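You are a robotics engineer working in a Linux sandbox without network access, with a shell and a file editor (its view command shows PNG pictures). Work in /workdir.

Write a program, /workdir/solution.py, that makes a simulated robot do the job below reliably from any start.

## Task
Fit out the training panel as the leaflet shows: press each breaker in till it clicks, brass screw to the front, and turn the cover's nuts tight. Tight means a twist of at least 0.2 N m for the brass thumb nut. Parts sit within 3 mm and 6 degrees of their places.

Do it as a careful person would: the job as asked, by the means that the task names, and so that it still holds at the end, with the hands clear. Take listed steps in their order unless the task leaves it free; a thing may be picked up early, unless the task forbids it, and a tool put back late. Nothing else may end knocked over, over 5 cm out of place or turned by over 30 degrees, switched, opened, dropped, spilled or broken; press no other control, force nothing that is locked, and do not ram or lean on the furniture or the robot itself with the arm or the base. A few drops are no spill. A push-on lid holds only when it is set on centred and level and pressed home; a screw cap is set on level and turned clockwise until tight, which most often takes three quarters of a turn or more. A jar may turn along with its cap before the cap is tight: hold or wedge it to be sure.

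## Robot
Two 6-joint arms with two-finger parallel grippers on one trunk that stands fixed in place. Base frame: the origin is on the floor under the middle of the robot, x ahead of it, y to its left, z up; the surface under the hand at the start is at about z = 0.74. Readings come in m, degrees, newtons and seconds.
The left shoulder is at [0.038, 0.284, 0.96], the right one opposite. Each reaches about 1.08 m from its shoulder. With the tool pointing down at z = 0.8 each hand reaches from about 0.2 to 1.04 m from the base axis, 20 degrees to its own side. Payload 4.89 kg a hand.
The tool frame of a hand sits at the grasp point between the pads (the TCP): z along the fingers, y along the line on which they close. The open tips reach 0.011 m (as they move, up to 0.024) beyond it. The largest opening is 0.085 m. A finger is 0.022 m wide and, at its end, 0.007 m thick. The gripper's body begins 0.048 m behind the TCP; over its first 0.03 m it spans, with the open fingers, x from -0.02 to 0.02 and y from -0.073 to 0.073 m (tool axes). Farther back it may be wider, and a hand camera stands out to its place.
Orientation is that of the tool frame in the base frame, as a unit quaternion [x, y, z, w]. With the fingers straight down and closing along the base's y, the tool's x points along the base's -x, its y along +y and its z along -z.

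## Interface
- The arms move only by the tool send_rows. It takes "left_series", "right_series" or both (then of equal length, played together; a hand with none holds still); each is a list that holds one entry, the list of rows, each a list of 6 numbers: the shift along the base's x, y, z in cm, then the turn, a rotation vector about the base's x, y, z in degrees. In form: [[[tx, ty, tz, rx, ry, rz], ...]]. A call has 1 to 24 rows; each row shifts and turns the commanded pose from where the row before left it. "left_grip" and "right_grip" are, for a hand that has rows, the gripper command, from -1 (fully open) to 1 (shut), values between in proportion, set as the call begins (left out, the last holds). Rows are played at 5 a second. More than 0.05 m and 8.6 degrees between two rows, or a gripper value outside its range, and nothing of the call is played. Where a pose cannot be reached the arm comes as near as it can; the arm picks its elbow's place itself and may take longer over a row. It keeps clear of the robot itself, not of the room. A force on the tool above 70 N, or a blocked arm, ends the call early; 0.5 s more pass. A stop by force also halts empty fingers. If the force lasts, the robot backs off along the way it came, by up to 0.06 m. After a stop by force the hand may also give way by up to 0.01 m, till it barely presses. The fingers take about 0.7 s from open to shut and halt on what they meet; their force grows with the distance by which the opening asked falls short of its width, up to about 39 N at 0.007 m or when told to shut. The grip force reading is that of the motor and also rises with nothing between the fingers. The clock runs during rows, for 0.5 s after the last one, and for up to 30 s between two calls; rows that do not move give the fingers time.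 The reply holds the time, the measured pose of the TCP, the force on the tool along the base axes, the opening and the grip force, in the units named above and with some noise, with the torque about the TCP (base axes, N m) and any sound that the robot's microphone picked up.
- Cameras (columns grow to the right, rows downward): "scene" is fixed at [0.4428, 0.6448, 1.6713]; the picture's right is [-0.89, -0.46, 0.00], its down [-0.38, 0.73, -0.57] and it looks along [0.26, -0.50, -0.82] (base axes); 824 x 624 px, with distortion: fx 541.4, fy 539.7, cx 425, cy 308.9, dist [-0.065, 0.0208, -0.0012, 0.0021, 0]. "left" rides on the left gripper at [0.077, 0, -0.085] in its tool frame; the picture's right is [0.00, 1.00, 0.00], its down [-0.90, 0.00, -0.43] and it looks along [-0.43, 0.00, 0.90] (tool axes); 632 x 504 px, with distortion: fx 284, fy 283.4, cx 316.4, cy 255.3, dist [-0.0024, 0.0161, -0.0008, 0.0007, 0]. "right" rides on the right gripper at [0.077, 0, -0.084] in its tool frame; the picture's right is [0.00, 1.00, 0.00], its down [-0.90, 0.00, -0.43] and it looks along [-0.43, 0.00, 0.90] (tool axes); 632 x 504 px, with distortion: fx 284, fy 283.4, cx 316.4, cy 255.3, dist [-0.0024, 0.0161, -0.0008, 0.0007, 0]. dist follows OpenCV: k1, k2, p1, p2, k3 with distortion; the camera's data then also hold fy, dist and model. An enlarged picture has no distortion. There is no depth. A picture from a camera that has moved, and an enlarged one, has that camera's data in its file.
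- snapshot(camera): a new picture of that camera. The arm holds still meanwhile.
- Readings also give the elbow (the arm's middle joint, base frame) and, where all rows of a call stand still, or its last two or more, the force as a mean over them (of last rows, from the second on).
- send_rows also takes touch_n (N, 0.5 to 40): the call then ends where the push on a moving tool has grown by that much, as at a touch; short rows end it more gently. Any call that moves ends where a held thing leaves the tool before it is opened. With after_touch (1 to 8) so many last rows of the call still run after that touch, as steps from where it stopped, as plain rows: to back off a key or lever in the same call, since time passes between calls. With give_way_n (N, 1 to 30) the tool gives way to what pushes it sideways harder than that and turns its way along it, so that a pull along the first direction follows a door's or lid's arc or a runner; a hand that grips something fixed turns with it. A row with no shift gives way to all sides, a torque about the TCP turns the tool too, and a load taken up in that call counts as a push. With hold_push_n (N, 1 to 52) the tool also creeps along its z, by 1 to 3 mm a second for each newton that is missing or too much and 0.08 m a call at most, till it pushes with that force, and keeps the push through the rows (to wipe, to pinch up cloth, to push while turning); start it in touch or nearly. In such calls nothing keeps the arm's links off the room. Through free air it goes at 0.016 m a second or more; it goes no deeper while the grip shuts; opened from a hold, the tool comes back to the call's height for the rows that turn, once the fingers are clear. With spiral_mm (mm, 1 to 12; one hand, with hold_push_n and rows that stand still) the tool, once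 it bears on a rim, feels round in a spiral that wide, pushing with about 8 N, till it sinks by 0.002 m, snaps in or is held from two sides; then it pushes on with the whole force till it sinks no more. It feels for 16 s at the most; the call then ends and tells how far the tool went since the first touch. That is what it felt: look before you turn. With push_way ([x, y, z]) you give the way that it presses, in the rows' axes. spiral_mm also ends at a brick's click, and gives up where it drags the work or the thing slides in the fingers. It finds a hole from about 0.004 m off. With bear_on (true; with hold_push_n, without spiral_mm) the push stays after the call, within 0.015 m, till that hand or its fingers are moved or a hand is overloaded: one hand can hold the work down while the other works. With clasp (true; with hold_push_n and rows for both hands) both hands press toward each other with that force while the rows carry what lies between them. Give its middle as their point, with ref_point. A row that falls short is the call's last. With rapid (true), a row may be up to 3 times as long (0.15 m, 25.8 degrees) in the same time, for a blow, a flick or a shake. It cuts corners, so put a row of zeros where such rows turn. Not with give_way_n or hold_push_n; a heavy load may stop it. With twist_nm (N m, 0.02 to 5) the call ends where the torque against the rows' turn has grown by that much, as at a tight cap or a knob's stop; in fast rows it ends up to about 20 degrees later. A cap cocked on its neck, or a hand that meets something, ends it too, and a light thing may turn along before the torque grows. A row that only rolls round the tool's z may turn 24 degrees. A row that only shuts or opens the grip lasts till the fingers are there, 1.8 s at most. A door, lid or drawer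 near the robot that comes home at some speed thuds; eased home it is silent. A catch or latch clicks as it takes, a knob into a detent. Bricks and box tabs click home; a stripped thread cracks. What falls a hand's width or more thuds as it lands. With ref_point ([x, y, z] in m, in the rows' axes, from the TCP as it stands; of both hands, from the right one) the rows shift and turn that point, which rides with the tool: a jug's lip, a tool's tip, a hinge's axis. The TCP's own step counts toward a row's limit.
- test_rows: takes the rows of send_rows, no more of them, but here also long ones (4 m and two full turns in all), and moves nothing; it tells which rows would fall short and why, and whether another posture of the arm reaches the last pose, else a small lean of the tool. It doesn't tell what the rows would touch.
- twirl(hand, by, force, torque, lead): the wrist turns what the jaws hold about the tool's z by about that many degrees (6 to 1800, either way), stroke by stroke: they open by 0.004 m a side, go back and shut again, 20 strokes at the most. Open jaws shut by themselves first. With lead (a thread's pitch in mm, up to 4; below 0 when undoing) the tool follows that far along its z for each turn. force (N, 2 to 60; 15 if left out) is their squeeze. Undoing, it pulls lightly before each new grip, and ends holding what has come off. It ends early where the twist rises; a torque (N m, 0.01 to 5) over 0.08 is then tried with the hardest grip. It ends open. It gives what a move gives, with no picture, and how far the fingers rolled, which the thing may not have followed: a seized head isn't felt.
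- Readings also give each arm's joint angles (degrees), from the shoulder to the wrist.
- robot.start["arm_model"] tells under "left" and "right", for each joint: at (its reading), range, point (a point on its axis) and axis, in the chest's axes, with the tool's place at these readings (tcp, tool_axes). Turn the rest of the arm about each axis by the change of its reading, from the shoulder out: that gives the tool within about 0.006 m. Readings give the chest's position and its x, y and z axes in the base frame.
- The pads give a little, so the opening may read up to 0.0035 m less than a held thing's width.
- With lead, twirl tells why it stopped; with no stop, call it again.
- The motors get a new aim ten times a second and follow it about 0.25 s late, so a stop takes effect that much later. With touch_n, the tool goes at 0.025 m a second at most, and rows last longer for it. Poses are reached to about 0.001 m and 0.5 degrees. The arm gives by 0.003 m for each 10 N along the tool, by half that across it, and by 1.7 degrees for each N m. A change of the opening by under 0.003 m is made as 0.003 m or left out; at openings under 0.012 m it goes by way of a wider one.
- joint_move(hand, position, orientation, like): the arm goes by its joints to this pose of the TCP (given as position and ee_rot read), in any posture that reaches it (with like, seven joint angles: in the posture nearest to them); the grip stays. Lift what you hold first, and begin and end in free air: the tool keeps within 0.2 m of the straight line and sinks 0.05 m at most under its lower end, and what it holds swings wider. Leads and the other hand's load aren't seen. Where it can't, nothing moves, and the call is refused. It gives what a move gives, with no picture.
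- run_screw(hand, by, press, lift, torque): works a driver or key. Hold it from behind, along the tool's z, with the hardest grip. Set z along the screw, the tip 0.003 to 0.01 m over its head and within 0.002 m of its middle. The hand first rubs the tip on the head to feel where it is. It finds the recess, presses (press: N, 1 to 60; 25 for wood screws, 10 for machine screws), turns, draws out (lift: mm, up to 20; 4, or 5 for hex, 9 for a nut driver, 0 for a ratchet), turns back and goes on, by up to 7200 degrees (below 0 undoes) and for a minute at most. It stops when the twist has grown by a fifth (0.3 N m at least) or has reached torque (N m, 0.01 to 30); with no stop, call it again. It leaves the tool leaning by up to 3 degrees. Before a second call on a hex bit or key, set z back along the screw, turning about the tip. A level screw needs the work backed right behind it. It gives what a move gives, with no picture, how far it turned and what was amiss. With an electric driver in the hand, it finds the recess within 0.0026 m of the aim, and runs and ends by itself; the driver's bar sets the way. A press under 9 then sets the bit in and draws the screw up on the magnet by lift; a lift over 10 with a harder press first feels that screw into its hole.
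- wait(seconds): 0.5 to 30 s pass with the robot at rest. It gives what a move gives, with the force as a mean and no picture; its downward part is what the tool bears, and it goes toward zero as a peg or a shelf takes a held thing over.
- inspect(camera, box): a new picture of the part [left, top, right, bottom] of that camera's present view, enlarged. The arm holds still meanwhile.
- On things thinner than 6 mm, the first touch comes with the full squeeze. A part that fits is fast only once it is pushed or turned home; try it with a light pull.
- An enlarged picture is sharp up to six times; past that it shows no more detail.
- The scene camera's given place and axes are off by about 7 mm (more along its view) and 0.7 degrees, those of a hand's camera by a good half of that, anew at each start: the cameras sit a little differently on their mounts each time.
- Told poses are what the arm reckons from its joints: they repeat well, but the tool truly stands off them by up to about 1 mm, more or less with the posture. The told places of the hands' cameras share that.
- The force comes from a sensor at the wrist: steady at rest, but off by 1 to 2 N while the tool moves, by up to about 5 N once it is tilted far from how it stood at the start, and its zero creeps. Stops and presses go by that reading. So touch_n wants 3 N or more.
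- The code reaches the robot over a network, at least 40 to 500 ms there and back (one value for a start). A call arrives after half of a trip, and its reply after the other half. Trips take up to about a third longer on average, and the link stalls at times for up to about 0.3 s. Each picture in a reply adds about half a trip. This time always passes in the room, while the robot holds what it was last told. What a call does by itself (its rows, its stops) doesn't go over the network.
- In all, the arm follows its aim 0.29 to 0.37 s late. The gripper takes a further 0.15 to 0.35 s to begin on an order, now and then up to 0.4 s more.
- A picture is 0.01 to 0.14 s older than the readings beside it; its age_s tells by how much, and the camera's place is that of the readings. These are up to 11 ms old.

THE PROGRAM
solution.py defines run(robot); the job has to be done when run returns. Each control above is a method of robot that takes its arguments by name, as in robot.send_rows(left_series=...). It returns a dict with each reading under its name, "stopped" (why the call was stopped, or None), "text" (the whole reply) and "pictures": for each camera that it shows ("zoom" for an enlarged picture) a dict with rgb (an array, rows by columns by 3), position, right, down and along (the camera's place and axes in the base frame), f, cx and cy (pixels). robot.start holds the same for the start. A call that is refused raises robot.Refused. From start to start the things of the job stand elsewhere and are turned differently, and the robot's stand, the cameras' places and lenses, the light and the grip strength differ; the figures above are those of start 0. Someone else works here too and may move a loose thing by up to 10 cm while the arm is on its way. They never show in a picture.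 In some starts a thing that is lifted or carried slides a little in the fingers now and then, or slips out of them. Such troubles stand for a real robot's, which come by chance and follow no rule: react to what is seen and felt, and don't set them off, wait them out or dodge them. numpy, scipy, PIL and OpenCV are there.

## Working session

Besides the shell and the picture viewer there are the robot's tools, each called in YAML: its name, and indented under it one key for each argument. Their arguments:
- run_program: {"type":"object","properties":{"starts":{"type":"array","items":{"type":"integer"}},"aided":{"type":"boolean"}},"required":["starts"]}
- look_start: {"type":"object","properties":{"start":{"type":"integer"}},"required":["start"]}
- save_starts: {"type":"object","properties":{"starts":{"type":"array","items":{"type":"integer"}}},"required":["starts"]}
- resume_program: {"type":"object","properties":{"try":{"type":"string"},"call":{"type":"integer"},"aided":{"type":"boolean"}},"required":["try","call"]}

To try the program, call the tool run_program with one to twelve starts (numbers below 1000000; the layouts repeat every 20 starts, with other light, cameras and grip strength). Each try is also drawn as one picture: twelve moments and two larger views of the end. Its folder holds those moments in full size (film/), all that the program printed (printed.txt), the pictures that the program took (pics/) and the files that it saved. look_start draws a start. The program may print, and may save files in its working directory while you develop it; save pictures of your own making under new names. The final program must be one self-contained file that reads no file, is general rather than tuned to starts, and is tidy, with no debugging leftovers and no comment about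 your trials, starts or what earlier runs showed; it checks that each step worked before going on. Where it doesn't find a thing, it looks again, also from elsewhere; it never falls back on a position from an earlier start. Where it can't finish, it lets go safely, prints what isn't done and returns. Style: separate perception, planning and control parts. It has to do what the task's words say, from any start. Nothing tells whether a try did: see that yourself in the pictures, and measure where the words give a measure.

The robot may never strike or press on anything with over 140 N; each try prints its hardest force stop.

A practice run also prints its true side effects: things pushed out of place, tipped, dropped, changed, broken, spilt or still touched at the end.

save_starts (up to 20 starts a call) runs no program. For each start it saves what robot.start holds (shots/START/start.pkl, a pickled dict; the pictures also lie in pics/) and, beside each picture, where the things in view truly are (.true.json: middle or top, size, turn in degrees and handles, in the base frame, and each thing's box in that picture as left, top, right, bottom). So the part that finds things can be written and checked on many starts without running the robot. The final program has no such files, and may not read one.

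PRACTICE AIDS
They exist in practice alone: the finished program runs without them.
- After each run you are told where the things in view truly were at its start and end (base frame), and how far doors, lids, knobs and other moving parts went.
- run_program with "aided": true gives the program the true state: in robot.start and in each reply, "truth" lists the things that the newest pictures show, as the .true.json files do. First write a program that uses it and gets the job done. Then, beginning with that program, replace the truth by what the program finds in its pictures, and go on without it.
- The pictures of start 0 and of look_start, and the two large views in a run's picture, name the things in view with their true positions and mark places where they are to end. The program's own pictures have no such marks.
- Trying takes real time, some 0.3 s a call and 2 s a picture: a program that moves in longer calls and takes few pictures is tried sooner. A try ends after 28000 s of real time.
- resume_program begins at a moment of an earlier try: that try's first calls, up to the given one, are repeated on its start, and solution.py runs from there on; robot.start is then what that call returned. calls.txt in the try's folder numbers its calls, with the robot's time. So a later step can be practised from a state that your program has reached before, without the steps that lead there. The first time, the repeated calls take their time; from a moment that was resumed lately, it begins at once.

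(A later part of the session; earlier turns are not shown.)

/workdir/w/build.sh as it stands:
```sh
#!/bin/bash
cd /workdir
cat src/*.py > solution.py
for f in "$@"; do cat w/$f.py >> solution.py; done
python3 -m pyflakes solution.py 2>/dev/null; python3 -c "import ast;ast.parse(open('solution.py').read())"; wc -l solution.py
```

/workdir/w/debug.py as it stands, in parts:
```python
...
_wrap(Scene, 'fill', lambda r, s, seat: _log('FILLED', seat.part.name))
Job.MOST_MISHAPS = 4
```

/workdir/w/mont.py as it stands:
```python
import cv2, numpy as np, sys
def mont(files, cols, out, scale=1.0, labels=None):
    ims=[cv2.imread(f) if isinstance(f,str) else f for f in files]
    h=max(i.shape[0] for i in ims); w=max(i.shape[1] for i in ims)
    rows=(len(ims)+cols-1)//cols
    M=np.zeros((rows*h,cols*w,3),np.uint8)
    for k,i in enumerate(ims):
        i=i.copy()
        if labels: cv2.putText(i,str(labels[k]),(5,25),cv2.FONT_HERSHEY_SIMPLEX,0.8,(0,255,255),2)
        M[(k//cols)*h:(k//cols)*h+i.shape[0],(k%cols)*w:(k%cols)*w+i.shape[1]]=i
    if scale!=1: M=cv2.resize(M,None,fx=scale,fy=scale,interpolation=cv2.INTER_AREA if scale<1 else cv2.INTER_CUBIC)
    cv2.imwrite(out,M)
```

```bash
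cd /workdir/w; cat t23.py par.sh dev.py; ls ../runs; cat layouts.txt
```

```text
from dev import *
if __name__=='__main__':
  for R in sys.argv[1:]:
    sc=Scene(); V,cams,sc.panel,sc.leaflet=prepared(R); tr=truth(runstart(R)); sc.table=Table(V,sc.panel.pose[2,3]); out=[]; t0=time.time()
    for part,n in STOCK:
        PER=np.ptp(part.yaws)
        F=detect(part,n+(part in(MAIN,NEUTRAL_BAR,GROUND_BAR,NUT,BREAKERS[2])),V,sc.open_table(0.015 if part is COVER else 0.006),sc.things()+[Thing(LEAFLET_STAND,sc.leaflet.pose)])
        T=[t for t in tr if NAMES[t['name']] is part]; txt=[]
        for th,w in F[:n]:
            sc.loose.append(th)
            t=min(T,key=lambda t:np.linalg.norm(t['centre']-th.middle))
            e=np.linalg.norm(t['centre']-th.middle)*1000; y=(yaw_of(th.pose)-t['yaw']+PER/2)%PER-PER/2
            bad=(e>6) or (t['tilt']<45 and abs(y)>4) or (abs(tilt_of(th.pose)-t['tilt'])>6)
            txt.append(f"{w*100:.0f}"+(f"[e{e:.0f} y{y:.0f} t{tilt_of(th.pose):.0f}/{t['tilt']}]" if bad else ''))
        out.append(part.name[:4]+' '+' '.join(txt)+(f'/{F[n][1]*100:.0f}' if len(F)>n else ''))
    pickle.dump([(t.part.name,t.pose) for t in sc.loose],open(f'k/{R}_things.pkl','wb'))
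    print(R[:3],runstart(R),f'{time.time()-t0:.0f}s',' | '.join(out))
#!/bin/bash
# usage: par.sh script starts...
s=$1; shift
export OMP_NUM_THREADS=1 OPENBLAS_NUM_THREADS=1
printf "%s\n" "$@" | xargs -P2 -I{} sh -c "python3 $s {} > /tmp/out_{}.txt 2>&1"
for i in "$@"; do cat /tmp/out_$i.txt; done
import sys,glob,pickle,time,os
sys.path.insert(0,'/workdir/w')
from mont import mont
for _f in sorted(glob.glob('/workdir/src/*.py')): exec(compile(open(_f).read(),_f,'exec'))
np.set_printoptions(suppress=True,precision=3,linewidth=170)
S8=[0,1,4,5,6,10,13,14,15,16]
NAMES={'training panel':PANEL,'panel leaflet':LEAFLET,'neutral bar':NEUTRAL_BAR,'ground bar':GROUND_BAR,'panel cover':COVER,'main breaker':MAIN,'twenty amp breaker':BREAKERS[0],'fifteen amp breaker':BREAKERS[1],'ground fault breaker':BREAKERS[2],'brass thumb nut':NUT}
def load8(s):
    L,tr,st=pickle.load(open(f'/workdir/runs/008_start{s}/log.pkl','rb'))
    cams={'left':Camera(),'right':Camera()}; V={}
    for tag,d,o in L:
        k,side=tag.split('_'); tool=frame(Rotation.from_quat(d[side+'_ee_rot']).as_matrix(),d[side+'_position']); v=View(o['pictures']['zoom'],cams[side],tool,hand_things(tool,85)); v.tool=tool; v.side=side; V.setdefault(k,[]).append(v)
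    for side,c in cams.items(): c.balance([v for v in V['survey'] if v.side==side])
    return V,cams,[t for t in tr if t['name'] in NAMES],st
def overlay(v,things,sc=1.5,flip=True):
    im=cv2.resize(v.rgb[...,::-1],None,fx=sc,fy=sc,interpolation=cv2.INTER_CUBIC)
    for t in things:
        P,D=t.shape.edges(carry(inverse(t.pose),v.eye))
        ok=v.shows(carry(t.pose,P)); P,D=P[ok],D[ok]
        a=(v.project(carry(t.pose,P-D*0.6))+0.5)*sc-0.5; b=(v.project(carry(t.pose,P+D*0.6))+0.5)*sc-0.5
        for p,q in zip(a,b): cv2.line(im,tuple((p*16).astype(int).tolist()),tuple((q*16).astype(int).tolist()),(255,0,255),1,cv2.LINE_AA,4)
    return im[::-1,::-1].copy() if flip else im
STOCK=list(zip(PARTS,(1,3,3,2,1,1,2,1)))
PARTS={p.name:p for p in NAMES.values()}
def loadv(run,n,cams=None):
    d=pickle.load(open(f'/workdir/runs/{run}/v{n}.pkl','rb')); p=dict(d['picture']); p['rgb']=cv2.imdecode(p['rgb'],1)
    c=Camera(); c.mount=d['mount']; c.table_colour=d['colour']
    if cams: c=cams[d['side']]
    v=View(p,c,d['tool'],hand_things(d['tool'],d['opening'])); v.d=d; v.side=d['side']; v.tool=d['tool']
    v.seats=[Seat(PARTS[n],pl) for n,pl in d['filled']]
    v.things=[Thing(fitted_panel(v.seats) if n=='panel' else PARTS[n],q) for n,q in d['things']]
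    v.load=d['load'] and Thing(PARTS[d['load'][0]],d['tool']@d['load'][1])
    return v
def raw(v,sc=1): return cv2.resize(v.rgb[::-1,::-1,::-1],None,fx=sc,fy=sc,interpolation=cv2.INTER_CUBIC)
import json,re
def truth(s):
    out=[]
    for f in glob.glob(f'/workdir/shots/{s%20}/pics/000_*.true.json'):
        for t in json.load(open(f))['things']:
            if t['name'] in NAMES and not any(o['name']==t['name'] and o['centre']==t['centre'] for o in out): out.append(t)
    return out
def vn(R,call): return int([l for l in open(f'/workdir/runs/{R}/log.txt') if re.match(rf'\s*{call} .*view',l)][0].split()[-1])
def runstart(R): return int(R.split('start')[1])
def first_look(R):
    """survey, calibration views, fresh cameras"""
    if R.startswith('008'):
        V,cams,tr,st=load8(runstart(R)); return V['survey'],V['cal'],cams
    L=open(f'/workdir/runs/{R}/log.txt').read().split('\n'); n=0; ns=[]; cams={'left':Camera(),'right':Camera()}
    for l in L:
        if 'detect' in l: break
        n+=' view ' in l
    S=[loadv(R,k,cams) for k in range(n)]
    for side,c in cams.items(): c.balance([v for v in S if v.side==side])
    last=max([i for i,l in enumerate(L) if 'calibrate' in l],default=0)
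    for l in L[:last]:
        if 'detect' in l: ns=[]
        if ' view ' in l: ns.append(int(l.split()[-1]))
    return S,[loadv(R,k,cams) for k in ns],cams
def prepared(R):
    """survey views, calibrated cameras, panel, leaflet"""
    S,C,cams=first_look(R); f=f'/workdir/w/k/{R}.pkl'
    if not os.path.exists(f):
        P,w=find_panel(PANEL,S,Region(0.74,Table(S,0.74).carries)); P.pose=frame(turn(EZ,yaw_of(P.pose)),P.pose[:3,3]); pose=calibrate(P,C)
        if R.startswith('008'): T=pickle.load(open(f'/workdir/w/k/k{runstart(R)}.pkl','rb'))[0]
        else: T=loadv(R,max(int(l.split()[-1]) for l in open(f'/workdir/runs/{R}/log.txt').read().split('MOVE')[0].split('\n') if ' view ' in l)).d['things']
        pickle.dump((pose,dict(T)['leaflet'],{k:c.mount for k,c in cams.items()}),open(f,'wb'))
    pose,leaf,mounts=pickle.load(open(f,'rb'))
    for k,m in mounts.items(): cams[k].mount=m
    return S,cams,Thing(PANEL,pose),Thing(LEAFLET,leaf)
002_start3
003_start3
004_start3
005_start3
006_start3
007_start3
008_start0
008_start1
008_start10
008_start13
008_start14
008_start15
008_start16
008_start4
008_start5
008_start6
009_start4
010_start11
010_start2
010_start7
010_start8
011_start20
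011_start21
011_start23
011_start24
011_start25
011_start26
011_start29
011_start30
011_start33
011_start34
011_start35
011_start36
012_start20
012_start23
012_start24
012_start25
012_start29
012_start34
013_start40
013_start42
013_start43
013_start44
013_start47
013_start48
013_start51
013_start52
--- 0
   training panel [0.78, 0.126, 0.776] [0.332, 0.16, 0.073] 38.0 0 0.74 
   neutral bar    [0.75, 0.382, 0.762] [0.114, 0.016, 0.026] 0.0 0 0.749 
   ground bar     [0.75, 0.338, 0.762] [0.098, 0.016, 0.026] 0.0 0 0.749 
   panel cover    [0.825, 0.494, 0.774] [0.328, 0.156, 0.033] 0.0 0 0.758 
   main breaker   [0.848, -0.149, 0.783] [0.053, 0.076, 0.068] -89.0 0 0.749 
   twenty amp bre [0.729, -0.188, 0.783] [0.025, 0.076, 0.068] -89.0 0 0.749 
   fifteen amp br [0.851, -0.283, 0.783] [0.025, 0.076, 0.068] -89.0 0 0.749 
   ground fault b [0.834, -0.355, 0.761] [0.025, 0.076, 0.068] -134.0 90 0.749 
   fifteen amp br [0.85, -0.227, 0.783] [0.025, 0.076, 0.068] -89.0 0 0.749 
   twenty amp bre [0.731, -0.292, 0.783] [0.025, 0.076, 0.068] -89.0 0 0.749 
   twenty amp bre [0.749, -0.135, 0.761] [0.025, 0.076, 0.068] -81.0 90 0.749 
   ground fault b [0.73, -0.24, 0.783] [0.025, 0.076, 0.068] -89.0 0 0.749 
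   fifteen amp br [0.733, -0.344, 0.783] [0.025, 0.076, 0.068] -89.0 0 0.749 
   brass thumb nu [0.864, 0.345, 0.759] [0.026, 0.026, 0.021] 11.0 0 0.749 
   brass thumb nu [0.93, 0.36, 0.759] [0.026, 0.026, 0.021] -90.0 0 0.749 
   breaker board  [0.792, -0.238, 0.744] [0.256, 0.26, 0.009] -89.0 0 0.74 
--- 1
   training panel [0.684, 0.116, 0.776] [0.332, 0.16, 0.073] -83.0 0 0.74 
   neutral bar    [0.65, 0.382, 0.762] [0.114, 0.016, 0.026] 0.0 0 0.749 
   ground bar     [0.65, 0.338, 0.762] [0.098, 0.016, 0.026] 0.0 0 0.749 
   panel cover    [0.725, 0.494, 0.774] [0.328, 0.156, 0.033] 0.0 0 0.758 
   main breaker   [0.753, -0.118, 0.783] [0.053, 0.076, 0.068] -90.0 0 0.749 
   twenty amp bre [0.633, -0.154, 0.783] [0.025, 0.076, 0.068] -90.0 0 0.749 
   fifteen amp br [0.743, -0.258, 0.761] [0.025, 0.076, 0.068] -97.0 90 0.749 
   ground fault b [0.753, -0.308, 0.783] [0.025, 0.076, 0.068] -90.0 0 0.749 
   fifteen amp br [0.753, -0.196, 0.783] [0.025, 0.076, 0.068] -90.0 0 0.749 
   twenty amp bre [0.633, -0.258, 0.783] [0.025, 0.076, 0.068] -90.0 0 0.749 
   twenty amp bre [0.633, -0.102, 0.783] [0.025, 0.076, 0.068] -90.0 0 0.749 
   ground fault b [0.633, -0.206, 0.783] [0.025, 0.076, 0.068] -90.0 0 0.749 
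   fifteen amp br [0.642, -0.317, 0.761] [0.025, 0.076, 0.068] -93.0 90 0.749 
   brass thumb nu [0.76, 0.36, 0.759] [0.026, 0.026, 0.021] -90.0 0 0.749 
   brass thumb nu [0.841, 0.365, 0.759] [0.026, 0.026, 0.021] 115.0 0 0.749 
   breaker board  [0.695, -0.206, 0.744] [0.256, 0.26, 0.009] -90.0 0 0.74 
--- 2
   training panel [0.618, 0.06, 0.776] [0.332, 0.16, 0.073] -91.0 0 0.74 
   neutral bar    [0.6, 0.332, 0.762] [0.114, 0.016, 0.026] 0.0 0 0.749 
   ground bar     [0.6, 0.288, 0.762] [0.098, 0.016, 0.026] 0.0 0 0.749 
   panel cover    [0.675, 0.444, 0.774] [0.328, 0.156, 0.033] 0.0 0 0.758 
   main breaker   [0.707, -0.19, 0.783] [0.053, 0.076, 0.068] -90.0 0 0.749 
   twenty amp bre [0.587, -0.227, 0.783] [0.025, 0.076, 0.068] -90.0 0 0.749 
   fifteen amp br [0.708, -0.324, 0.783] [0.025, 0.076, 0.068] -90.0 0 0.749 
   ground fault b [0.708, -0.38, 0.783] [0.025, 0.076, 0.068] -90.0 0 0.749 
   fifteen amp br [0.707, -0.268, 0.783] [0.025, 0.076, 0.068] -90.0 0 0.749 
   twenty amp bre [0.588, -0.331, 0.783] [0.025, 0.076, 0.068] -90.0 0 0.749 
   twenty amp bre [0.587, -0.175, 0.783] [0.025, 0.076, 0.068] -90.0 0 0.749 
   ground fault b [0.588, -0.279, 0.783] [0.025, 0.076, 0.068] -90.0 0 0.749 
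   fifteen amp br [0.605, -0.389, 0.761] [0.025, 0.076, 0.068] 179.0 90 0.749 
   brass thumb nu [0.693, 0.295, 0.759] [0.026, 0.026, 0.021] 123.0 0 0.749 
   brass thumb nu [0.78, 0.31, 0.759] [0.026, 0.026, 0.021] -90.0 0 0.749 
   breaker board  [0.65, -0.278, 0.744] [0.256, 0.26, 0.009] -90.0 0 0.74 
--- 3
   training panel [0.625, 0.07, 0.776] [0.332, 0.16, 0.073] -90.0 0 0.74 
   neutral bar    [0.598, 0.329, 0.762] [0.114, 0.016, 0.026] 2.0 0 0.749 
   ground bar     [0.56, 0.265, 0.762] [0.098, 0.016, 0.026] 7.0 0 0.749 
   panel cover    [0.668, 0.444, 0.774] [0.328, 0.156, 0.033] 2.0 0 0.758 
   main breaker   [0.691, -0.199, 0.775] [0.053, 0.076, 0.068] 152.0 90 0.749 
   twenty amp bre [0.57, -0.262, 0.783] [0.025, 0.076, 0.068] -79.0 0 0.749 
   fifteen amp br [0.706, -0.336, 0.783] [0.025, 0.076, 0.068] -79.0 0 0.749 
   ground fault b [0.707, -0.397, 0.761] [0.025, 0.076, 0.068] 152.0 90 0.749 
   fifteen amp br [0.696, -0.281, 0.783] [0.025, 0.076, 0.068] -79.0 0 0.749 
   twenty amp bre [0.589, -0.364, 0.783] [0.025, 0.076, 0.068] -79.0 0 0.749 
   twenty amp bre [0.56, -0.211, 0.783] [0.025, 0.076, 0.068] -79.0 0 0.749 
   ground fault b [0.58, -0.313, 0.783] [0.025, 0.076, 0.068] -79.0 0 0.749 
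   fifteen amp br [0.599, -0.416, 0.783] [0.025, 0.076, 0.068] -79.0 0 0.749 
   brass thumb nu [0.708, 0.311, 0.759] [0.026, 0.026, 0.021] -88.0 0 0.749 
   brass thumb nu [0.767, 0.309, 0.759] [0.026, 0.026, 0.021] -28.0 0 0.749 
   panel leaflet  [0.938, 0.055, 0.873] [0.42, 0.193, 0.265] -90.0 0 0.74 
--- 4
   training panel [0.67, -0.008, 0.776] [0.332, 0.16, 0.073] -8.0 0 0.74 
   neutral bar    [0.534, 0.234, 0.753] [0.114, 0.016, 0.026] -65.0 0 0.74 
   ground bar     [0.651, 0.201, 0.758] [0.098, 0.016, 0.026] 161.0 14 0.74 
   panel cover    [0.725, 0.394, 0.774] [0.328, 0.156, 0.033] 0.0 0 0.758 
   main breaker   [0.752, -0.25, 0.783] [0.053, 0.076, 0.068] -93.0 0 0.749 
   twenty amp bre [0.63, -0.279, 0.783] [0.025, 0.076, 0.068] -93.0 0 0.749 
   fifteen amp br [0.744, -0.384, 0.783] [0.025, 0.076, 0.068] -93.0 0 0.749 
   ground fault b [0.741, -0.44, 0.783] [0.025, 0.076, 0.068] -93.0 0 0.749 
   fifteen amp br [0.747, -0.328, 0.783] [0.025, 0.076, 0.068] -93.0 0 0.749 
   twenty amp bre [0.624, -0.383, 0.783] [0.025, 0.076, 0.068] -93.0 0 0.749 
   twenty amp bre [0.633, -0.227, 0.783] [0.025, 0.076, 0.068] -93.0 0 0.749 
   ground fault b [0.627, -0.331, 0.783] [0.025, 0.076, 0.068] -93.0 0 0.749 
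   fifteen amp br [0.621, -0.435, 0.783] [0.025, 0.076, 0.068] -93.0 0 0.749 
   brass thumb nu [0.76, 0.26, 0.759] [0.026, 0.026, 0.021] -90.0 0 0.749 
   brass thumb nu [0.83, 0.26, 0.759] [0.026, 0.026, 0.021] -90.0 0 0.749 
   breaker board  [0.689, -0.334, 0.744] [0.256, 0.26, 0.009] -93.0 0 0.74 
--- 5
   training panel [0.563, -0.03, 0.776] [0.332, 0.16, 0.073] 161.0 0 0.74 
   neutral bar    [0.545, 0.278, 0.762] [0.114, 0.016, 0.026] 1.0 0 0.749 
   ground bar     [0.423, 0.204, 0.753] [0.098, 0.016, 0.026] -7.0 0 0.74 
   panel cover    [0.618, 0.391, 0.774] [0.328, 0.156, 0.033] 1.0 0 0.758 
   main breaker   [0.661, -0.233, 0.783] [0.053, 0.076, 0.068] -91.0 0 0.749 
   twenty amp bre [0.541, -0.268, 0.783] [0.025, 0.076, 0.068] -91.0 0 0.749 
   fifteen amp br [0.659, -0.367, 0.783] [0.025, 0.076, 0.068] -91.0 0 0.749 
   ground fault b [0.659, -0.423, 0.783] [0.025, 0.076, 0.068] -91.0 0 0.749 
   fifteen amp br [0.66, -0.311, 0.783] [0.025, 0.076, 0.068] -91.0 0 0.749 
   twenty amp bre [0.539, -0.372, 0.783] [0.025, 0.076, 0.068] -91.0 0 0.749 
   twenty amp bre [0.541, -0.216, 0.783] [0.025, 0.076, 0.068] -91.0 0 0.749 
   ground fault b [0.54, -0.32, 0.783] [0.025, 0.076, 0.068] -91.0 0 0.749 
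   fifteen amp br [0.518, -0.438, 0.761] [0.025, 0.076, 0.068] -105.0 90 0.749 
   brass thumb nu [0.655, 0.258, 0.759] [0.026, 0.026, 0.021] -89.0 0 0.749 
   brass thumb nu [0.725, 0.258, 0.759] [0.026, 0.026, 0.021] -89.0 0 0.749 
   breaker board  [0.602, -0.32, 0.744] [0.256, 0.26, 0.009] -91.0 0 0.74 
--- 6
   training panel [0.736, 0.071, 0.776] [0.332, 0.16, 0.073] 73.0 0 0.74 
   neutral bar    [0.667, 0.326, 0.762] [0.114, 0.016, 0.026] 5.0 0 0.749 
   ground bar     [0.7, 0.288, 0.762] [0.098, 0.016, 0.026] 0.0 0 0.749 
   panel cover    [0.775, 0.444, 0.774] [0.328, 0.156, 0.033] 0.0 0 0.758 
   main breaker   [0.78, -0.202, 0.783] [0.053, 0.076, 0.068] -77.0 0 0.749 
   twenty amp bre [0.671, -0.264, 0.783] [0.025, 0.076, 0.068] -77.0 0 0.749 
   fifteen amp br [0.81, -0.333, 0.783] [0.025, 0.076, 0.068] -77.0 0 0.749 
   ground fault b [0.825, -0.407, 0.761] [0.025, 0.076, 0.068] -114.0 90 0.749 
   fifteen amp br [0.798, -0.278, 0.783] [0.025, 0.076, 0.068] -77.0 0 0.749 
   twenty amp bre [0.694, -0.366, 0.783] [0.025, 0.076, 0.068] -77.0 0 0.749 
   twenty amp bre [0.66, -0.213, 0.783] [0.025, 0.076, 0.068] -77.0 0 0.749 
   ground fault b [0.683, -0.315, 0.783] [0.025, 0.076, 0.068] -77.0 0 0.749 
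   fifteen amp br [0.724, -0.419, 0.761] [0.025, 0.076, 0.068] -162.0 90 0.749 
   brass thumb nu [0.81, 0.31, 0.759] [0.026, 0.026, 0.021] -90.0 0 0.749 
   brass thumb nu [0.896, 0.325, 0.759] [0.026, 0.026, 0.021] -32.0 0 0.749 
   breaker board  [0.743, -0.301, 0.744] [0.256, 0.26, 0.009] -77.0 0 0.74 
--- 7
   training panel [0.641, -0.017, 0.776] [0.332, 0.16, 0.073] 3.0 0 0.74 
< truncated lines 261-274 >
..., 0.026, 0.021] -84.0 0 0.749 
   breaker board  [0.693, -0.353, 0.744] [0.256, 0.26, 0.009] -96.0 0 0.74 
--- 8
   training panel [0.7, 0.062, 0.776] [0.332, 0.16, 0.073] -95.0 0 0.74 
   neutral bar    [0.65, 0.332, 0.762] [0.114, 0.016, 0.026] 0.0 0 0.749 
   ground bar     [0.522, 0.257, 0.753] [0.098, 0.016, 0.026] 96.0 0 0.74 
   panel cover    [0.725, 0.444, 0.774] [0.328, 0.156, 0.033] 0.0 0 0.758 
   main breaker   [0.753, -0.168, 0.783] [0.053, 0.076, 0.068] -90.0 0 0.749 
   twenty amp bre [0.633, -0.204, 0.783] [0.025, 0.076, 0.068] -90.0 0 0.749 
   fifteen amp br [0.753, -0.302, 0.783] [0.025, 0.076, 0.068] -90.0 0 0.749 
   ground fault b [0.753, -0.358, 0.783] [0.025, 0.076, 0.068] -90.0 0 0.749 
   fifteen amp br [0.753, -0.246, 0.783] [0.025, 0.076, 0.068] -90.0 0 0.749 
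   twenty amp bre [0.633, -0.308, 0.783] [0.025, 0.076, 0.068] -90.0 0 0.749 
   twenty amp bre [0.633, -0.152, 0.783] [0.025, 0.076, 0.068] -90.0 0 0.749 
   ground fault b [0.633, -0.256, 0.783] [0.025, 0.076, 0.068] -90.0 0 0.749 
   fifteen amp br [0.633, -0.36, 0.783] [0.025, 0.076, 0.068] -90.0 0 0.749 
   brass thumb nu [0.748, 0.308, 0.759] [0.026, 0.026, 0.021] -99.0 0 0.749 
   brass thumb nu [0.83, 0.31, 0.759] [0.026, 0.026, 0.021] -90.0 0 0.749 
   breaker board  [0.695, -0.256, 0.744] [0.256, 0.26, 0.009] -90.0 0 0.74 
--- 9
   training panel [0.668, 0.083, 0.776] [0.332, 0.16, 0.073] -93.0 0 0.74 
   neutral bar    [0.65, 0.332, 0.762] [0.114, 0.016, 0.026] 0.0 0 0.749 
   ground bar     [0.65, 0.288, 0.762] [0.098, 0.016, 0.026] 0.0 0 0.749 
   panel cover    [0.725, 0.444, 0.774] [0.328, 0.156, 0.033] 0.0 0 0.758 
   main breaker   [0.756, -0.189, 0.783] [0.053, 0.076, 0.068] -92.0 0 0.749 
   twenty amp bre [0.635, -0.221, 0.783] [0.025, 0.076, 0.068] -92.0 0 0.749 
   fifteen amp br [0.752, -0.323, 0.783] [0.025, 0.076, 0.068] -92.0 0 0.749 
   ground fault b [0.75, -0.379, 0.783] [0.025, 0.076, 0.068] -92.0 0 0.749 
   fifteen amp br [0.754, -0.267, 0.783] [0.025, 0.076, 0.068] -92.0 0 0.749 
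   twenty amp bre [0.632, -0.325, 0.783] [0.025, 0.076, 0.068] -92.0 0 0.749 
   twenty amp bre [0.62, -0.149, 0.761] [0.025, 0.076, 0.068] 95.0 90 0.749 
   ground fault b [0.633, -0.273, 0.783] [0.025, 0.076, 0.068] -92.0 0 0.749 
   fifteen amp br [0.63, -0.377, 0.783] [0.025, 0.076, 0.068] -92.0 0 0.749 
   brass thumb nu [0.76, 0.31, 0.759] [0.026, 0.026, 0.021] -90.0 0 0.749 
   brass thumb nu [0.83, 0.31, 0.759] [0.026, 0.026, 0.021] -90.0 0 0.749 
   breaker board  [0.695, -0.275, 0.744] [0.256, 0.26, 0.009] -92.0 0 0.74 
--- 10
   training panel [0.601, 0.066, 0.776] [0.332, 0.16, 0.073] 153.0 0 0.74 
   neutral bar    [0.519, 0.346, 0.762] [0.114, 0.016, 0.026] -3.0 0 0.749 
   ground bar     [0.583, 0.291, 0.762] [0.098, 0.016, 0.026] -2.0 0 0.749 
   panel cover    [0.664, 0.444, 0.774] [0.328, 0.156, 0.033] -2.0 0 0.758 
   main breaker   [0.703, -0.168, 0.783] [0.053, 0.076, 0.068] -90.0 0 0.749 
   twenty amp bre [0.583, -0.204, 0.783] [0.025, 0.076, 0.068] -90.0 0 0.749 
   fifteen amp br [0.691, -0.295, 0.761] [0.025, 0.076, 0.068] 84.0 90 0.749 
   ground fault b [0.703, -0.358, 0.783] [0.025, 0.076, 0.068] -90.0 0 0.749 
   fifteen amp br [0.703, -0.246, 0.783] [0.025, 0.076, 0.068] -90.0 0 0.749 
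   twenty amp bre [0.583, -0.308, 0.783] [0.025, 0.076, 0.068] -90.0 0 0.749 
   twenty amp bre [0.585, -0.135, 0.761] [0.025, 0.076, 0.068] 87.0 90 0.749 
   ground fault b [0.583, -0.256, 0.783] [0.025, 0.076, 0.068] -90.0 0 0.749 
   fifteen amp br [0.583, -0.36, 0.783] [0.025, 0.076, 0.068] -90.0 0 0.749 
   brass thumb nu [0.694, 0.309, 0.759] [0.026, 0.026, 0.021] -92.0 0 0.749 
   brass thumb nu [0.77, 0.322, 0.759] [0.026, 0.026, 0.021] 5.0 0 0.749 
   breaker board  [0.645, -0.256, 0.744] [0.256, 0.26, 0.009] -90.0 0 0.74 
--- 11
   training panel [0.768, 0.028, 0.776] [0.332, 0.16, 0.073] -88.0 0 0.74 
   neutral bar    [0.7, 0.282, 0.762] [0.114, 0.016, 0.026] 0.0 0 0.749 
   ground bar     [0.7, 0.238, 0.762] [0.098, 0.016, 0.026] 0.0 0 0.749 
   panel cover    [0.775, 0.394, 0.774] [0.328, 0.156, 0.033] 0.0 0 0.758 
   main breaker   [0.8, -0.254, 0.783] [0.053, 0.076, 0.068] -91.0 0 0.749 
   twenty amp bre [0.679, -0.288, 0.783] [0.025, 0.076, 0.068] -91.0 0 0.749 
   fifteen amp br [0.798, -0.388, 0.783] [0.025, 0.076, 0.068] -91.0 0 0.749 
   ground fault b [0.797, -0.444, 0.783] [0.025, 0.076, 0.068] -91.0 0 0.749 
   fifteen amp br [0.799, -0.332, 0.783] [0.025, 0.076, 0.068] -91.0 0 0.749 
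   twenty amp bre [0.678, -0.392, 0.783] [0.025, 0.076, 0.068] -91.0 0 0.749 
   twenty amp bre [0.68, -0.236, 0.783] [0.025, 0.076, 0.068] -91.0 0 0.749 
   ground fault b [0.678, -0.34, 0.783] [0.025, 0.076, 0.068] -91.0 0 0.749 
   fifteen amp br [0.677, -0.444, 0.783] [0.025, 0.076, 0.068] -91.0 0 0.749 
   brass thumb nu [0.797, 0.244, 0.759] [0.026, 0.026, 0.021] 85.0 0 0.749 
   brass thumb nu [0.874, 0.24, 0.759] [0.026, 0.026, 0.021] 179.0 0 0.749 
   breaker board  [0.74, -0.341, 0.744] [0.256, 0.26, 0.009] -91.0 0 0.74 
--- 12
   training panel [0.613, 0.06, 0.776] [0.332, 0.16, 0.073] 84.0 0 0.74 
   neutral bar    [0.584, 0.331, 0.762] [0.114, 0.016, 0.026] -179.0 0 0.749 
   ground bar     [0.596, 0.282, 0.762] [0.098, 0.016, 0.026] 6.0 0 0.749 
   panel cover    [0.655, 0.444, 0.774] [0.328, 0.156, 0.033] 6.0 0 0.758 
   main breaker   [0.703, -0.168, 0.783] [0.053, 0.076, 0.068] -90.0 0 0.749 
   twenty amp bre [0.583, -0.204, 0.783] [0.025, 0.076, 0.068] -90.0 0 0.749 
   fifteen amp br [0.703, -0.302, 0.783] [0.025, 0.076, 0.068] -90.0 0 0.749 
   ground fault b [0.703, -0.358, 0.783] [0.025, 0.076, 0.068] -90.0 0 0.749 
   fifteen amp br [0.703, -0.246, 0.783] [0.025, 0.076, 0.068] -90.0 0 0.749 
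   twenty amp bre [0.583, -0.308, 0.783] [0.025, 0.076, 0.068] -90.0 0 0.749 
   twenty amp bre [0.583, -0.152, 0.783] [0.025, 0.076, 0.068] -90.0 0 0.749 
   ground fault b [0.594, -0.251, 0.783] [0.025, 0.076, 0.068] 81.0 0 0.749 
   fifteen amp br [0.583, -0.36, 0.783] [0.025, 0.076, 0.068] -90.0 0 0.749 
   brass thumb nu [0.703, 0.314, 0.759] [0.026, 0.026, 0.021] -84.0 0 0.749 
   brass thumb nu [0.773, 0.321, 0.759] [0.026, 0.026, 0.021] -84.0 0 0.749 
   breaker board  [0.645, -0.256, 0.744] [0.256, 0.26, 0.009] -90.0 0 0.74 
--- 13
   training panel [0.617, -0.034, 0.776] [0.332, 0.16, 0.073] -94.0 0 0.74 
   neutral bar    [0.378, 0.141, 0.753] [0.114, 0.016, 0.026] 67.0 0 0.74 
   ground bar     [0.517, 0.201, 0.762] [0.098, 0.016, 0.026] 75.0 0 0.749 
   panel cover    [0.625, 0.344, 0.774] [0.328, 0.156, 0.033] 0.0 0 0.758 
   main breaker   [0.653, -0.268, 0.783] [0.053, 0.076, 0.068] -90.0 0 0.749 
   twenty amp bre [0.533, -0.304, 0.783] [0.025, 0.076, 0.068] -90.0 0 0.749 
   fifteen amp br [0.653, -0.402, 0.783] [0.025, 0.076, 0.068] -90.0 0 0.749 
   ground fault b [0.653, -0.458, 0.783] [0.025, 0.076, 0.068] -90.0 0 0.749 
   fifteen amp br [0.653, -0.346, 0.783] [0.025, 0.076, 0.068] -90.0 0 0.749 
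   twenty amp bre [0.533, -0.408, 0.783] [0.025, 0.076, 0.068] -90.0 0 0.749 
   twenty amp bre [0.533, -0.252, 0.783] [0.025, 0.076, 0.068] -90.0 0 0.749 
   ground fault b [0.533, -0.356, 0.783] [0.025, 0.076, 0.068] -90.0 0 0.749 
   fifteen amp br [0.511, -0.48, 0.761] [0.025, 0.076, 0.068] -116.0 90 0.749 
   brass thumb nu [0.64, 0.219, 0.759] [0.026, 0.026, 0.021] 159.0 0 0.749 
   brass thumb nu [0.73, 0.21, 0.759] [0.026, 0.026, 0.021] -90.0 0 0.749 
   breaker board  [0.595, -0.356, 0.744] [0.256, 0.26, 0.009] -90.0 0 0.74 
--- 14
   training panel [0.748, 0.068, 0.776] [0.332, 0.16, 0.073] -88.0 0 0.74 
   neutral bar    [0.752, 0.335, 0.762] [0.114, 0.016, 0.026] -179.0 0 0.749 
   ground bar     [0.748, 0.281, 0.762] [0.098, 0.016, 0.026] 4.0 0 0.749 
   panel cover    [0.812, 0.442, 0.774] [0.328, 0.156, 0.033] 4.0 0 0.758 
   main breaker   [0.866, -0.183, 0.783] [0.053, 0.076, 0.068] -92.0 0 0.749 
   twenty amp bre [0.744, -0.213, 0.783] [0.025, 0.076, 0.068] -92.0 0 0.749 
   fifteen amp br [0.86, -0.317, 0.783] [0.025, 0.076, 0.068] -92.0 0 0.749 
   ground fault b [0.873, -0.378, 0.761] [0.025, 0.076, 0.068] 20.0 90 0.749 
   fifteen amp br [0.862, -0.261, 0.783] [0.025, 0.076, 0.068] -92.0 0 0.749 
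   twenty amp bre [0.74, -0.317, 0.783] [0.025, 0.076, 0.068] -92.0 0 0.749 
   twenty amp bre [0.746, -0.161, 0.783] [0.025, 0.076, 0.068] -92.0 0 0.749 
   ground fault b [0.742, -0.265, 0.783] [0.025, 0.076, 0.068] -92.0 0 0.749 
   fifteen amp br [0.737, -0.369, 0.783] [0.025, 0.076, 0.068] -92.0 0 0.749 
   brass thumb nu [0.856, 0.311, 0.759] [0.026, 0.026, 0.021] -86.0 0 0.749 
   brass thumb nu [0.936, 0.307, 0.759] [0.026, 0.026, 0.021] 42.0 0 0.749 
   breaker board  [0.804, -0.268, 0.744] [0.256, 0.26, 0.009] -92.0 0 0.74 
--- 15
   training panel [0.606, 0.019, 0.776] [0.332, 0.16, 0.073] 127.0 0 0.74 
   neutral bar    [0.6, 0.282, 0.762] [0.114, 0.016, 0.026] 0.0 0 0.749 
   ground bar     [0.511, 0.252, 0.76] [0.098, 0.016, 0.026] -178.0 8 0.74 
   panel cover    [0.675, 0.394, 0.774] [0.328, 0.156, 0.033] 0.0 0 0.758 
   main breaker   [0.694, -0.247, 0.783] [0.053, 0.076, 0.068] -84.0 0 0.749 
   twenty amp bre [0.578, -0.294, 0.783] [0.025, 0.076, 0.068] -84.0 0 0.749 
   fifteen amp br [0.707, -0.38, 0.783] [0.025, 0.076, 0.068] -84.0 0 0.749 
   ground fault b [0.712, -0.436, 0.783] [0.025, 0.076, 0.068] -84.0 0 0.749 
   fifteen amp br [0.701, -0.325, 0.783] [0.025, 0.076, 0.068] -84.0 0 0.749 
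   twenty amp bre [0.561, -0.402, 0.761] [0.025, 0.076, 0.068] -108.0 90 0.749 
   twenty amp bre [0.573, -0.243, 0.783] [0.025, 0.076, 0.068] -84.0 0 0.749 
   ground fault b [0.583, -0.346, 0.783] [0.025, 0.076, 0.068] -84.0 0 0.749 
   fifteen amp br [0.593, -0.45, 0.783] [0.025, 0.076, 0.068] -84.0 0 0.749 
   brass thumb nu [0.71, 0.26, 0.759] [0.026, 0.026, 0.021] -90.0 0 0.749 
   brass thumb nu [0.762, 0.266, 0.759] [0.026, 0.026, 0.021] 159.0 0 0.749 
   breaker board  [0.645, -0.34, 0.744] [0.256, 0.26, 0.009] -84.0 0 0.74 
--- 16
   training panel [0.733, -0.018, 0.776] [0.332, 0.16, 0.073] -91.0 0 0.74 
   neutral bar    [0.7, 0.232, 0.762] [0.114, 0.016, 0.026] 0.0 0 0.749 
   ground bar     [0.7, 0.188, 0.762] [0.098, 0.016, 0.026] 0.0 0 0.749 
   panel cover    [0.775, 0.344, 0.774] [0.328, 0.156, 0.033] 0.0 0 0.758 
   main breaker   [0.837, -0.296, 0.775] [0.053, 0.076, 0.068] -27.0 90 0.749 
   twenty amp bre [0.689, -0.298, 0.783] [0.025, 0.076, 0.068] -101.0 0 0.749 
   fifteen amp br [0.789, -0.417, 0.783] [0.025, 0.076, 0.068] -101.0 0 0.749 
   ground fault b [0.778, -0.472, 0.783] [0.025, 0.076, 0.068] -101.0 0 0.749 
   fifteen amp br [0.799, -0.362, 0.783] [0.025, 0.076, 0.068] -101.0 0 0.749 
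   twenty amp bre [0.67, -0.4, 0.783] [0.025, 0.076, 0.068] -101.0 0 0.749 
   twenty amp bre [0.698, -0.247, 0.783] [0.025, 0.076, 0.068] -101.0 0 0.749 
   ground fault b [0.679, -0.349, 0.783] [0.025, 0.076, 0.068] -101.0 0 0.749 
   fifteen amp br [0.66, -0.452, 0.783] [0.025, 0.076, 0.068] -101.0 0 0.749 
   brass thumb nu [0.81, 0.21, 0.759] [0.026, 0.026, 0.021] -90.0 0 0.749 
   brass thumb nu [0.88, 0.21, 0.759] [0.026, 0.026, 0.021] -90.0 0 0.749 
   breaker board  [0.74, -0.361, 0.744] [0.256, 0.26, 0.009] -101.0 0 0.74 
--- 17
   training panel [0.673, -0.081, 0.776] [0.332, 0.16, 0.073] -19.0 0 0.74 
   neutral bar    [0.651, 0.149, 0.762] [0.114, 0.016, 0.026] 4.0 0 0.749 
   ground bar     [0.613, 0.1, 0.762] [0.098, 0.016, 0.026] -160.0 0 0.749 
   panel cover    [0.716, 0.278, 0.774] [0.328, 0.156, 0.033] 3.0 0 0.758 
   main breaker   [0.76, -0.352, 0.783] [0.053, 0.076, 0.068] -99.0 0 0.749 
   twenty amp bre [0.636, -0.37, 0.783] [0.025, 0.076, 0.068] -99.0 0 0.749 
   fifteen amp br [0.74, -0.485, 0.783] [0.025, 0.076, 0.068] -99.0 0 0.749 
   ground fault b [0.732, -0.54, 0.783] [0.025, 0.076, 0.068] -99.0 0 0.749 
   fifteen amp br [0.748, -0.429, 0.783] [0.025, 0.076, 0.068] -99.0 0 0.749 
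   twenty amp bre [0.62, -0.473, 0.783] [0.025, 0.076, 0.068] -99.0 0 0.749 
   twenty amp bre [0.644, -0.318, 0.783] [0.025, 0.076, 0.068] -99.0 0 0.749 
   ground fault b [0.628, -0.421, 0.783] [0.025, 0.076, 0.068] -99.0 0 0.749 
   fifteen amp br [0.613, -0.524, 0.783] [0.025, 0.076, 0.068] -99.0 0 0.749 
   brass thumb nu [0.758, 0.146, 0.759] [0.026, 0.026, 0.021] -87.0 0 0.749 
   brass thumb nu [0.828, 0.15, 0.759] [0.026, 0.026, 0.021] -87.0 0 0.749 
   cover board    [0.718, 0.23, 0.749] [0.256, 0.3, 0.018] -87.0 0 0.74 
--- 18
   training panel [0.712, 0.091, 0.776] [0.332, 0.16, 0.073] 7.0 0 0.74 
   neutral bar    [0.698, 0.312, 0.762] [0.114, 0.016, 0.026] 1.0 0 0.749 
   ground bar     [0.669, 0.253, 0.762] [0.098, 0.016, 0.026] -12.0 0 0.749 
   panel cover    [0.771, 0.426, 0.774] [0.328, 0.156, 0.033] 1.0 0 0.758 
   main breaker   [0.802, -0.181, 0.783] [0.053, 0.076, 0.068] -86.0 0 0.749 
   twenty amp bre [0.685, -0.226, 0.783] [0.025, 0.076, 0.068] -86.0 0 0.749 
   fifteen amp br [0.812, -0.315, 0.783] [0.025, 0.076, 0.068] -86.0 0 0.749 
   ground fault b [0.816, -0.371, 0.783] [0.025, 0.076, 0.068] -86.0 0 0.749 
   fifteen amp br [0.808, -0.259, 0.783] [0.025, 0.076, 0.068] -86.0 0 0.749 
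   twenty amp bre [0.693, -0.33, 0.783] [0.025, 0.076, 0.068] -86.0 0 0.749 
   twenty amp bre [0.682, -0.174, 0.783] [0.025, 0.076, 0.068] -86.0 0 0.749 
   ground fault b [0.689, -0.278, 0.783] [0.025, 0.076, 0.068] -86.0 0 0.749 
   fifteen amp br [0.697, -0.382, 0.783] [0.025, 0.076, 0.068] -86.0 0 0.749 
   brass thumb nu [0.806, 0.302, 0.759] [0.026, 0.026, 0.021] -60.0 0 0.749 
   brass thumb nu [0.878, 0.294, 0.759] [0.026, 0.026, 0.021] -89.0 0 0.749 
   breaker board  [0.751, -0.273, 0.744] [0.256, 0.26, 0.009] -86.0 0 0.74 
--- 19
   training panel [0.759, 0.061, 0.776] [0.332, 0.16, 0.073] -94.0 0 0.74 
   neutral bar    [0.732, 0.325, 0.762] [0.114, 0.016, 0.026] -3.0 0 0.749 
   ground bar     [0.73, 0.281, 0.762] [0.098, 0.016, 0.026] -3.0 0 0.749 
   panel cover    [0.813, 0.433, 0.774] [0.328, 0.156, 0.033] -3.0 0 0.758 
   main breaker   [0.853, -0.168, 0.783] [0.053, 0.076, 0.068] -90.0 0 0.749 
   twenty amp bre [0.733, -0.204, 0.783] [0.025, 0.076, 0.068] -90.0 0 0.749 
   fifteen amp br [0.853, -0.302, 0.783] [0.025, 0.076, 0.068] -90.0 0 0.749 
   ground fault b [0.853, -0.358, 0.783] [0.025, 0.076, 0.068] -90.0 0 0.749 
   fifteen amp br [0.853, -0.246, 0.783] [0.025, 0.076, 0.068] -90.0 0 0.749 
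   twenty amp bre [0.733, -0.308, 0.783] [0.025, 0.076, 0.068] -90.0 0 0.749 
   twenty amp bre [0.733, -0.152, 0.783] [0.025, 0.076, 0.068] -90.0 0 0.749 
   ground fault b [0.733, -0.256, 0.783] [0.025, 0.076, 0.068] -90.0 0 0.749 
   fifteen amp br [0.733, -0.36, 0.783] [0.025, 0.076, 0.068] -90.0 0 0.749 
   brass thumb nu [0.859, 0.291, 0.759] [0.026, 0.026, 0.021] 139.0 0 0.749 
   brass thumb nu [0.92, 0.267, 0.759] [0.026, 0.026, 0.021] 157.0 0 0.749 
   breaker board  [0.795, -0.256, 0.744] [0.256, 0.26, 0.009] -90.0 0 0.74 
```

```bash
cd /workdir/w; time ./par.sh t23.py 008_start0 008_start1 008_start5 008_start13 008_start14 008_start16 013_start43 013_start47 013_start52 013_start44 2>&1 | cut -c1-260; cd ..; sed -i 's/^Job.MOST_MISHAPS = 4/Job.MOST_MISHAPS = 5/' w/debug.py; w/build.sh debug
```

```text
008 0 106s cove 92 | red  76 73 72 | blue 66 66 65 | yell 82 80/20 | main 76/29 | grou 62 | thum 86 85/22 | neut 66/30
008 1 106s cove 86 | red  74 74 73 | blue 75 68 63 | yell 80 75/30 | main 68 | grou 65 | thum 91 85/27 | neut 79/38
008 5 83s cove 90 | red  79 76 76 | blue 76 64 64 | yell 83 72 | main 70/17 | grou 80 | thum 89 85/14 | neut 70/22
008 13 84s cove 89 | red  78 76 71 | blue 89 64 59 | yell 84 78 | main 73 | grou 72 | thum 89 88/14 | neut 51/29
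008 14 94s cove 96 | red  75 68 64 | blue 65 64 63 | yell 80 77 | main 75/30 | grou 73 | thum 89 85/16 | neut 74/26
008 16 92s cove 87 | red  76 75 69 | blue 65 65 60 | yell 80 77 | main 82/23 | grou 74 | thum 91 90/15 | neut 73/29
013 43 93s cove 88 | red  75 75 71 | blue 67 66 59 | yell 77 75/21 | main 65/23 | grou 62 | thum 85 81/14 | neut 61/23
013 47 86s cove 93 | red  79 73 72 | blue 69 67 61 | yell 86 79/25 | main 70/13 | grou 63 | thum 88 87/17 | neut 70/25
013 52 99s cove 91 | red  79 76 75 | blue 71 73 65 | yell 86 83 | main 74 | grou 70 | thum 91 87/16 | neut 72/31
013 44 91s cove 92 | red  74 71 70 | blue 65 62 71 | yell 83 73 | main 68/25 | grou 49 | thum 88 83/30 | neut 63/25
1987 solution.py
real	8m17.026s
user	15m30.277s
sys	0m27.530s
```

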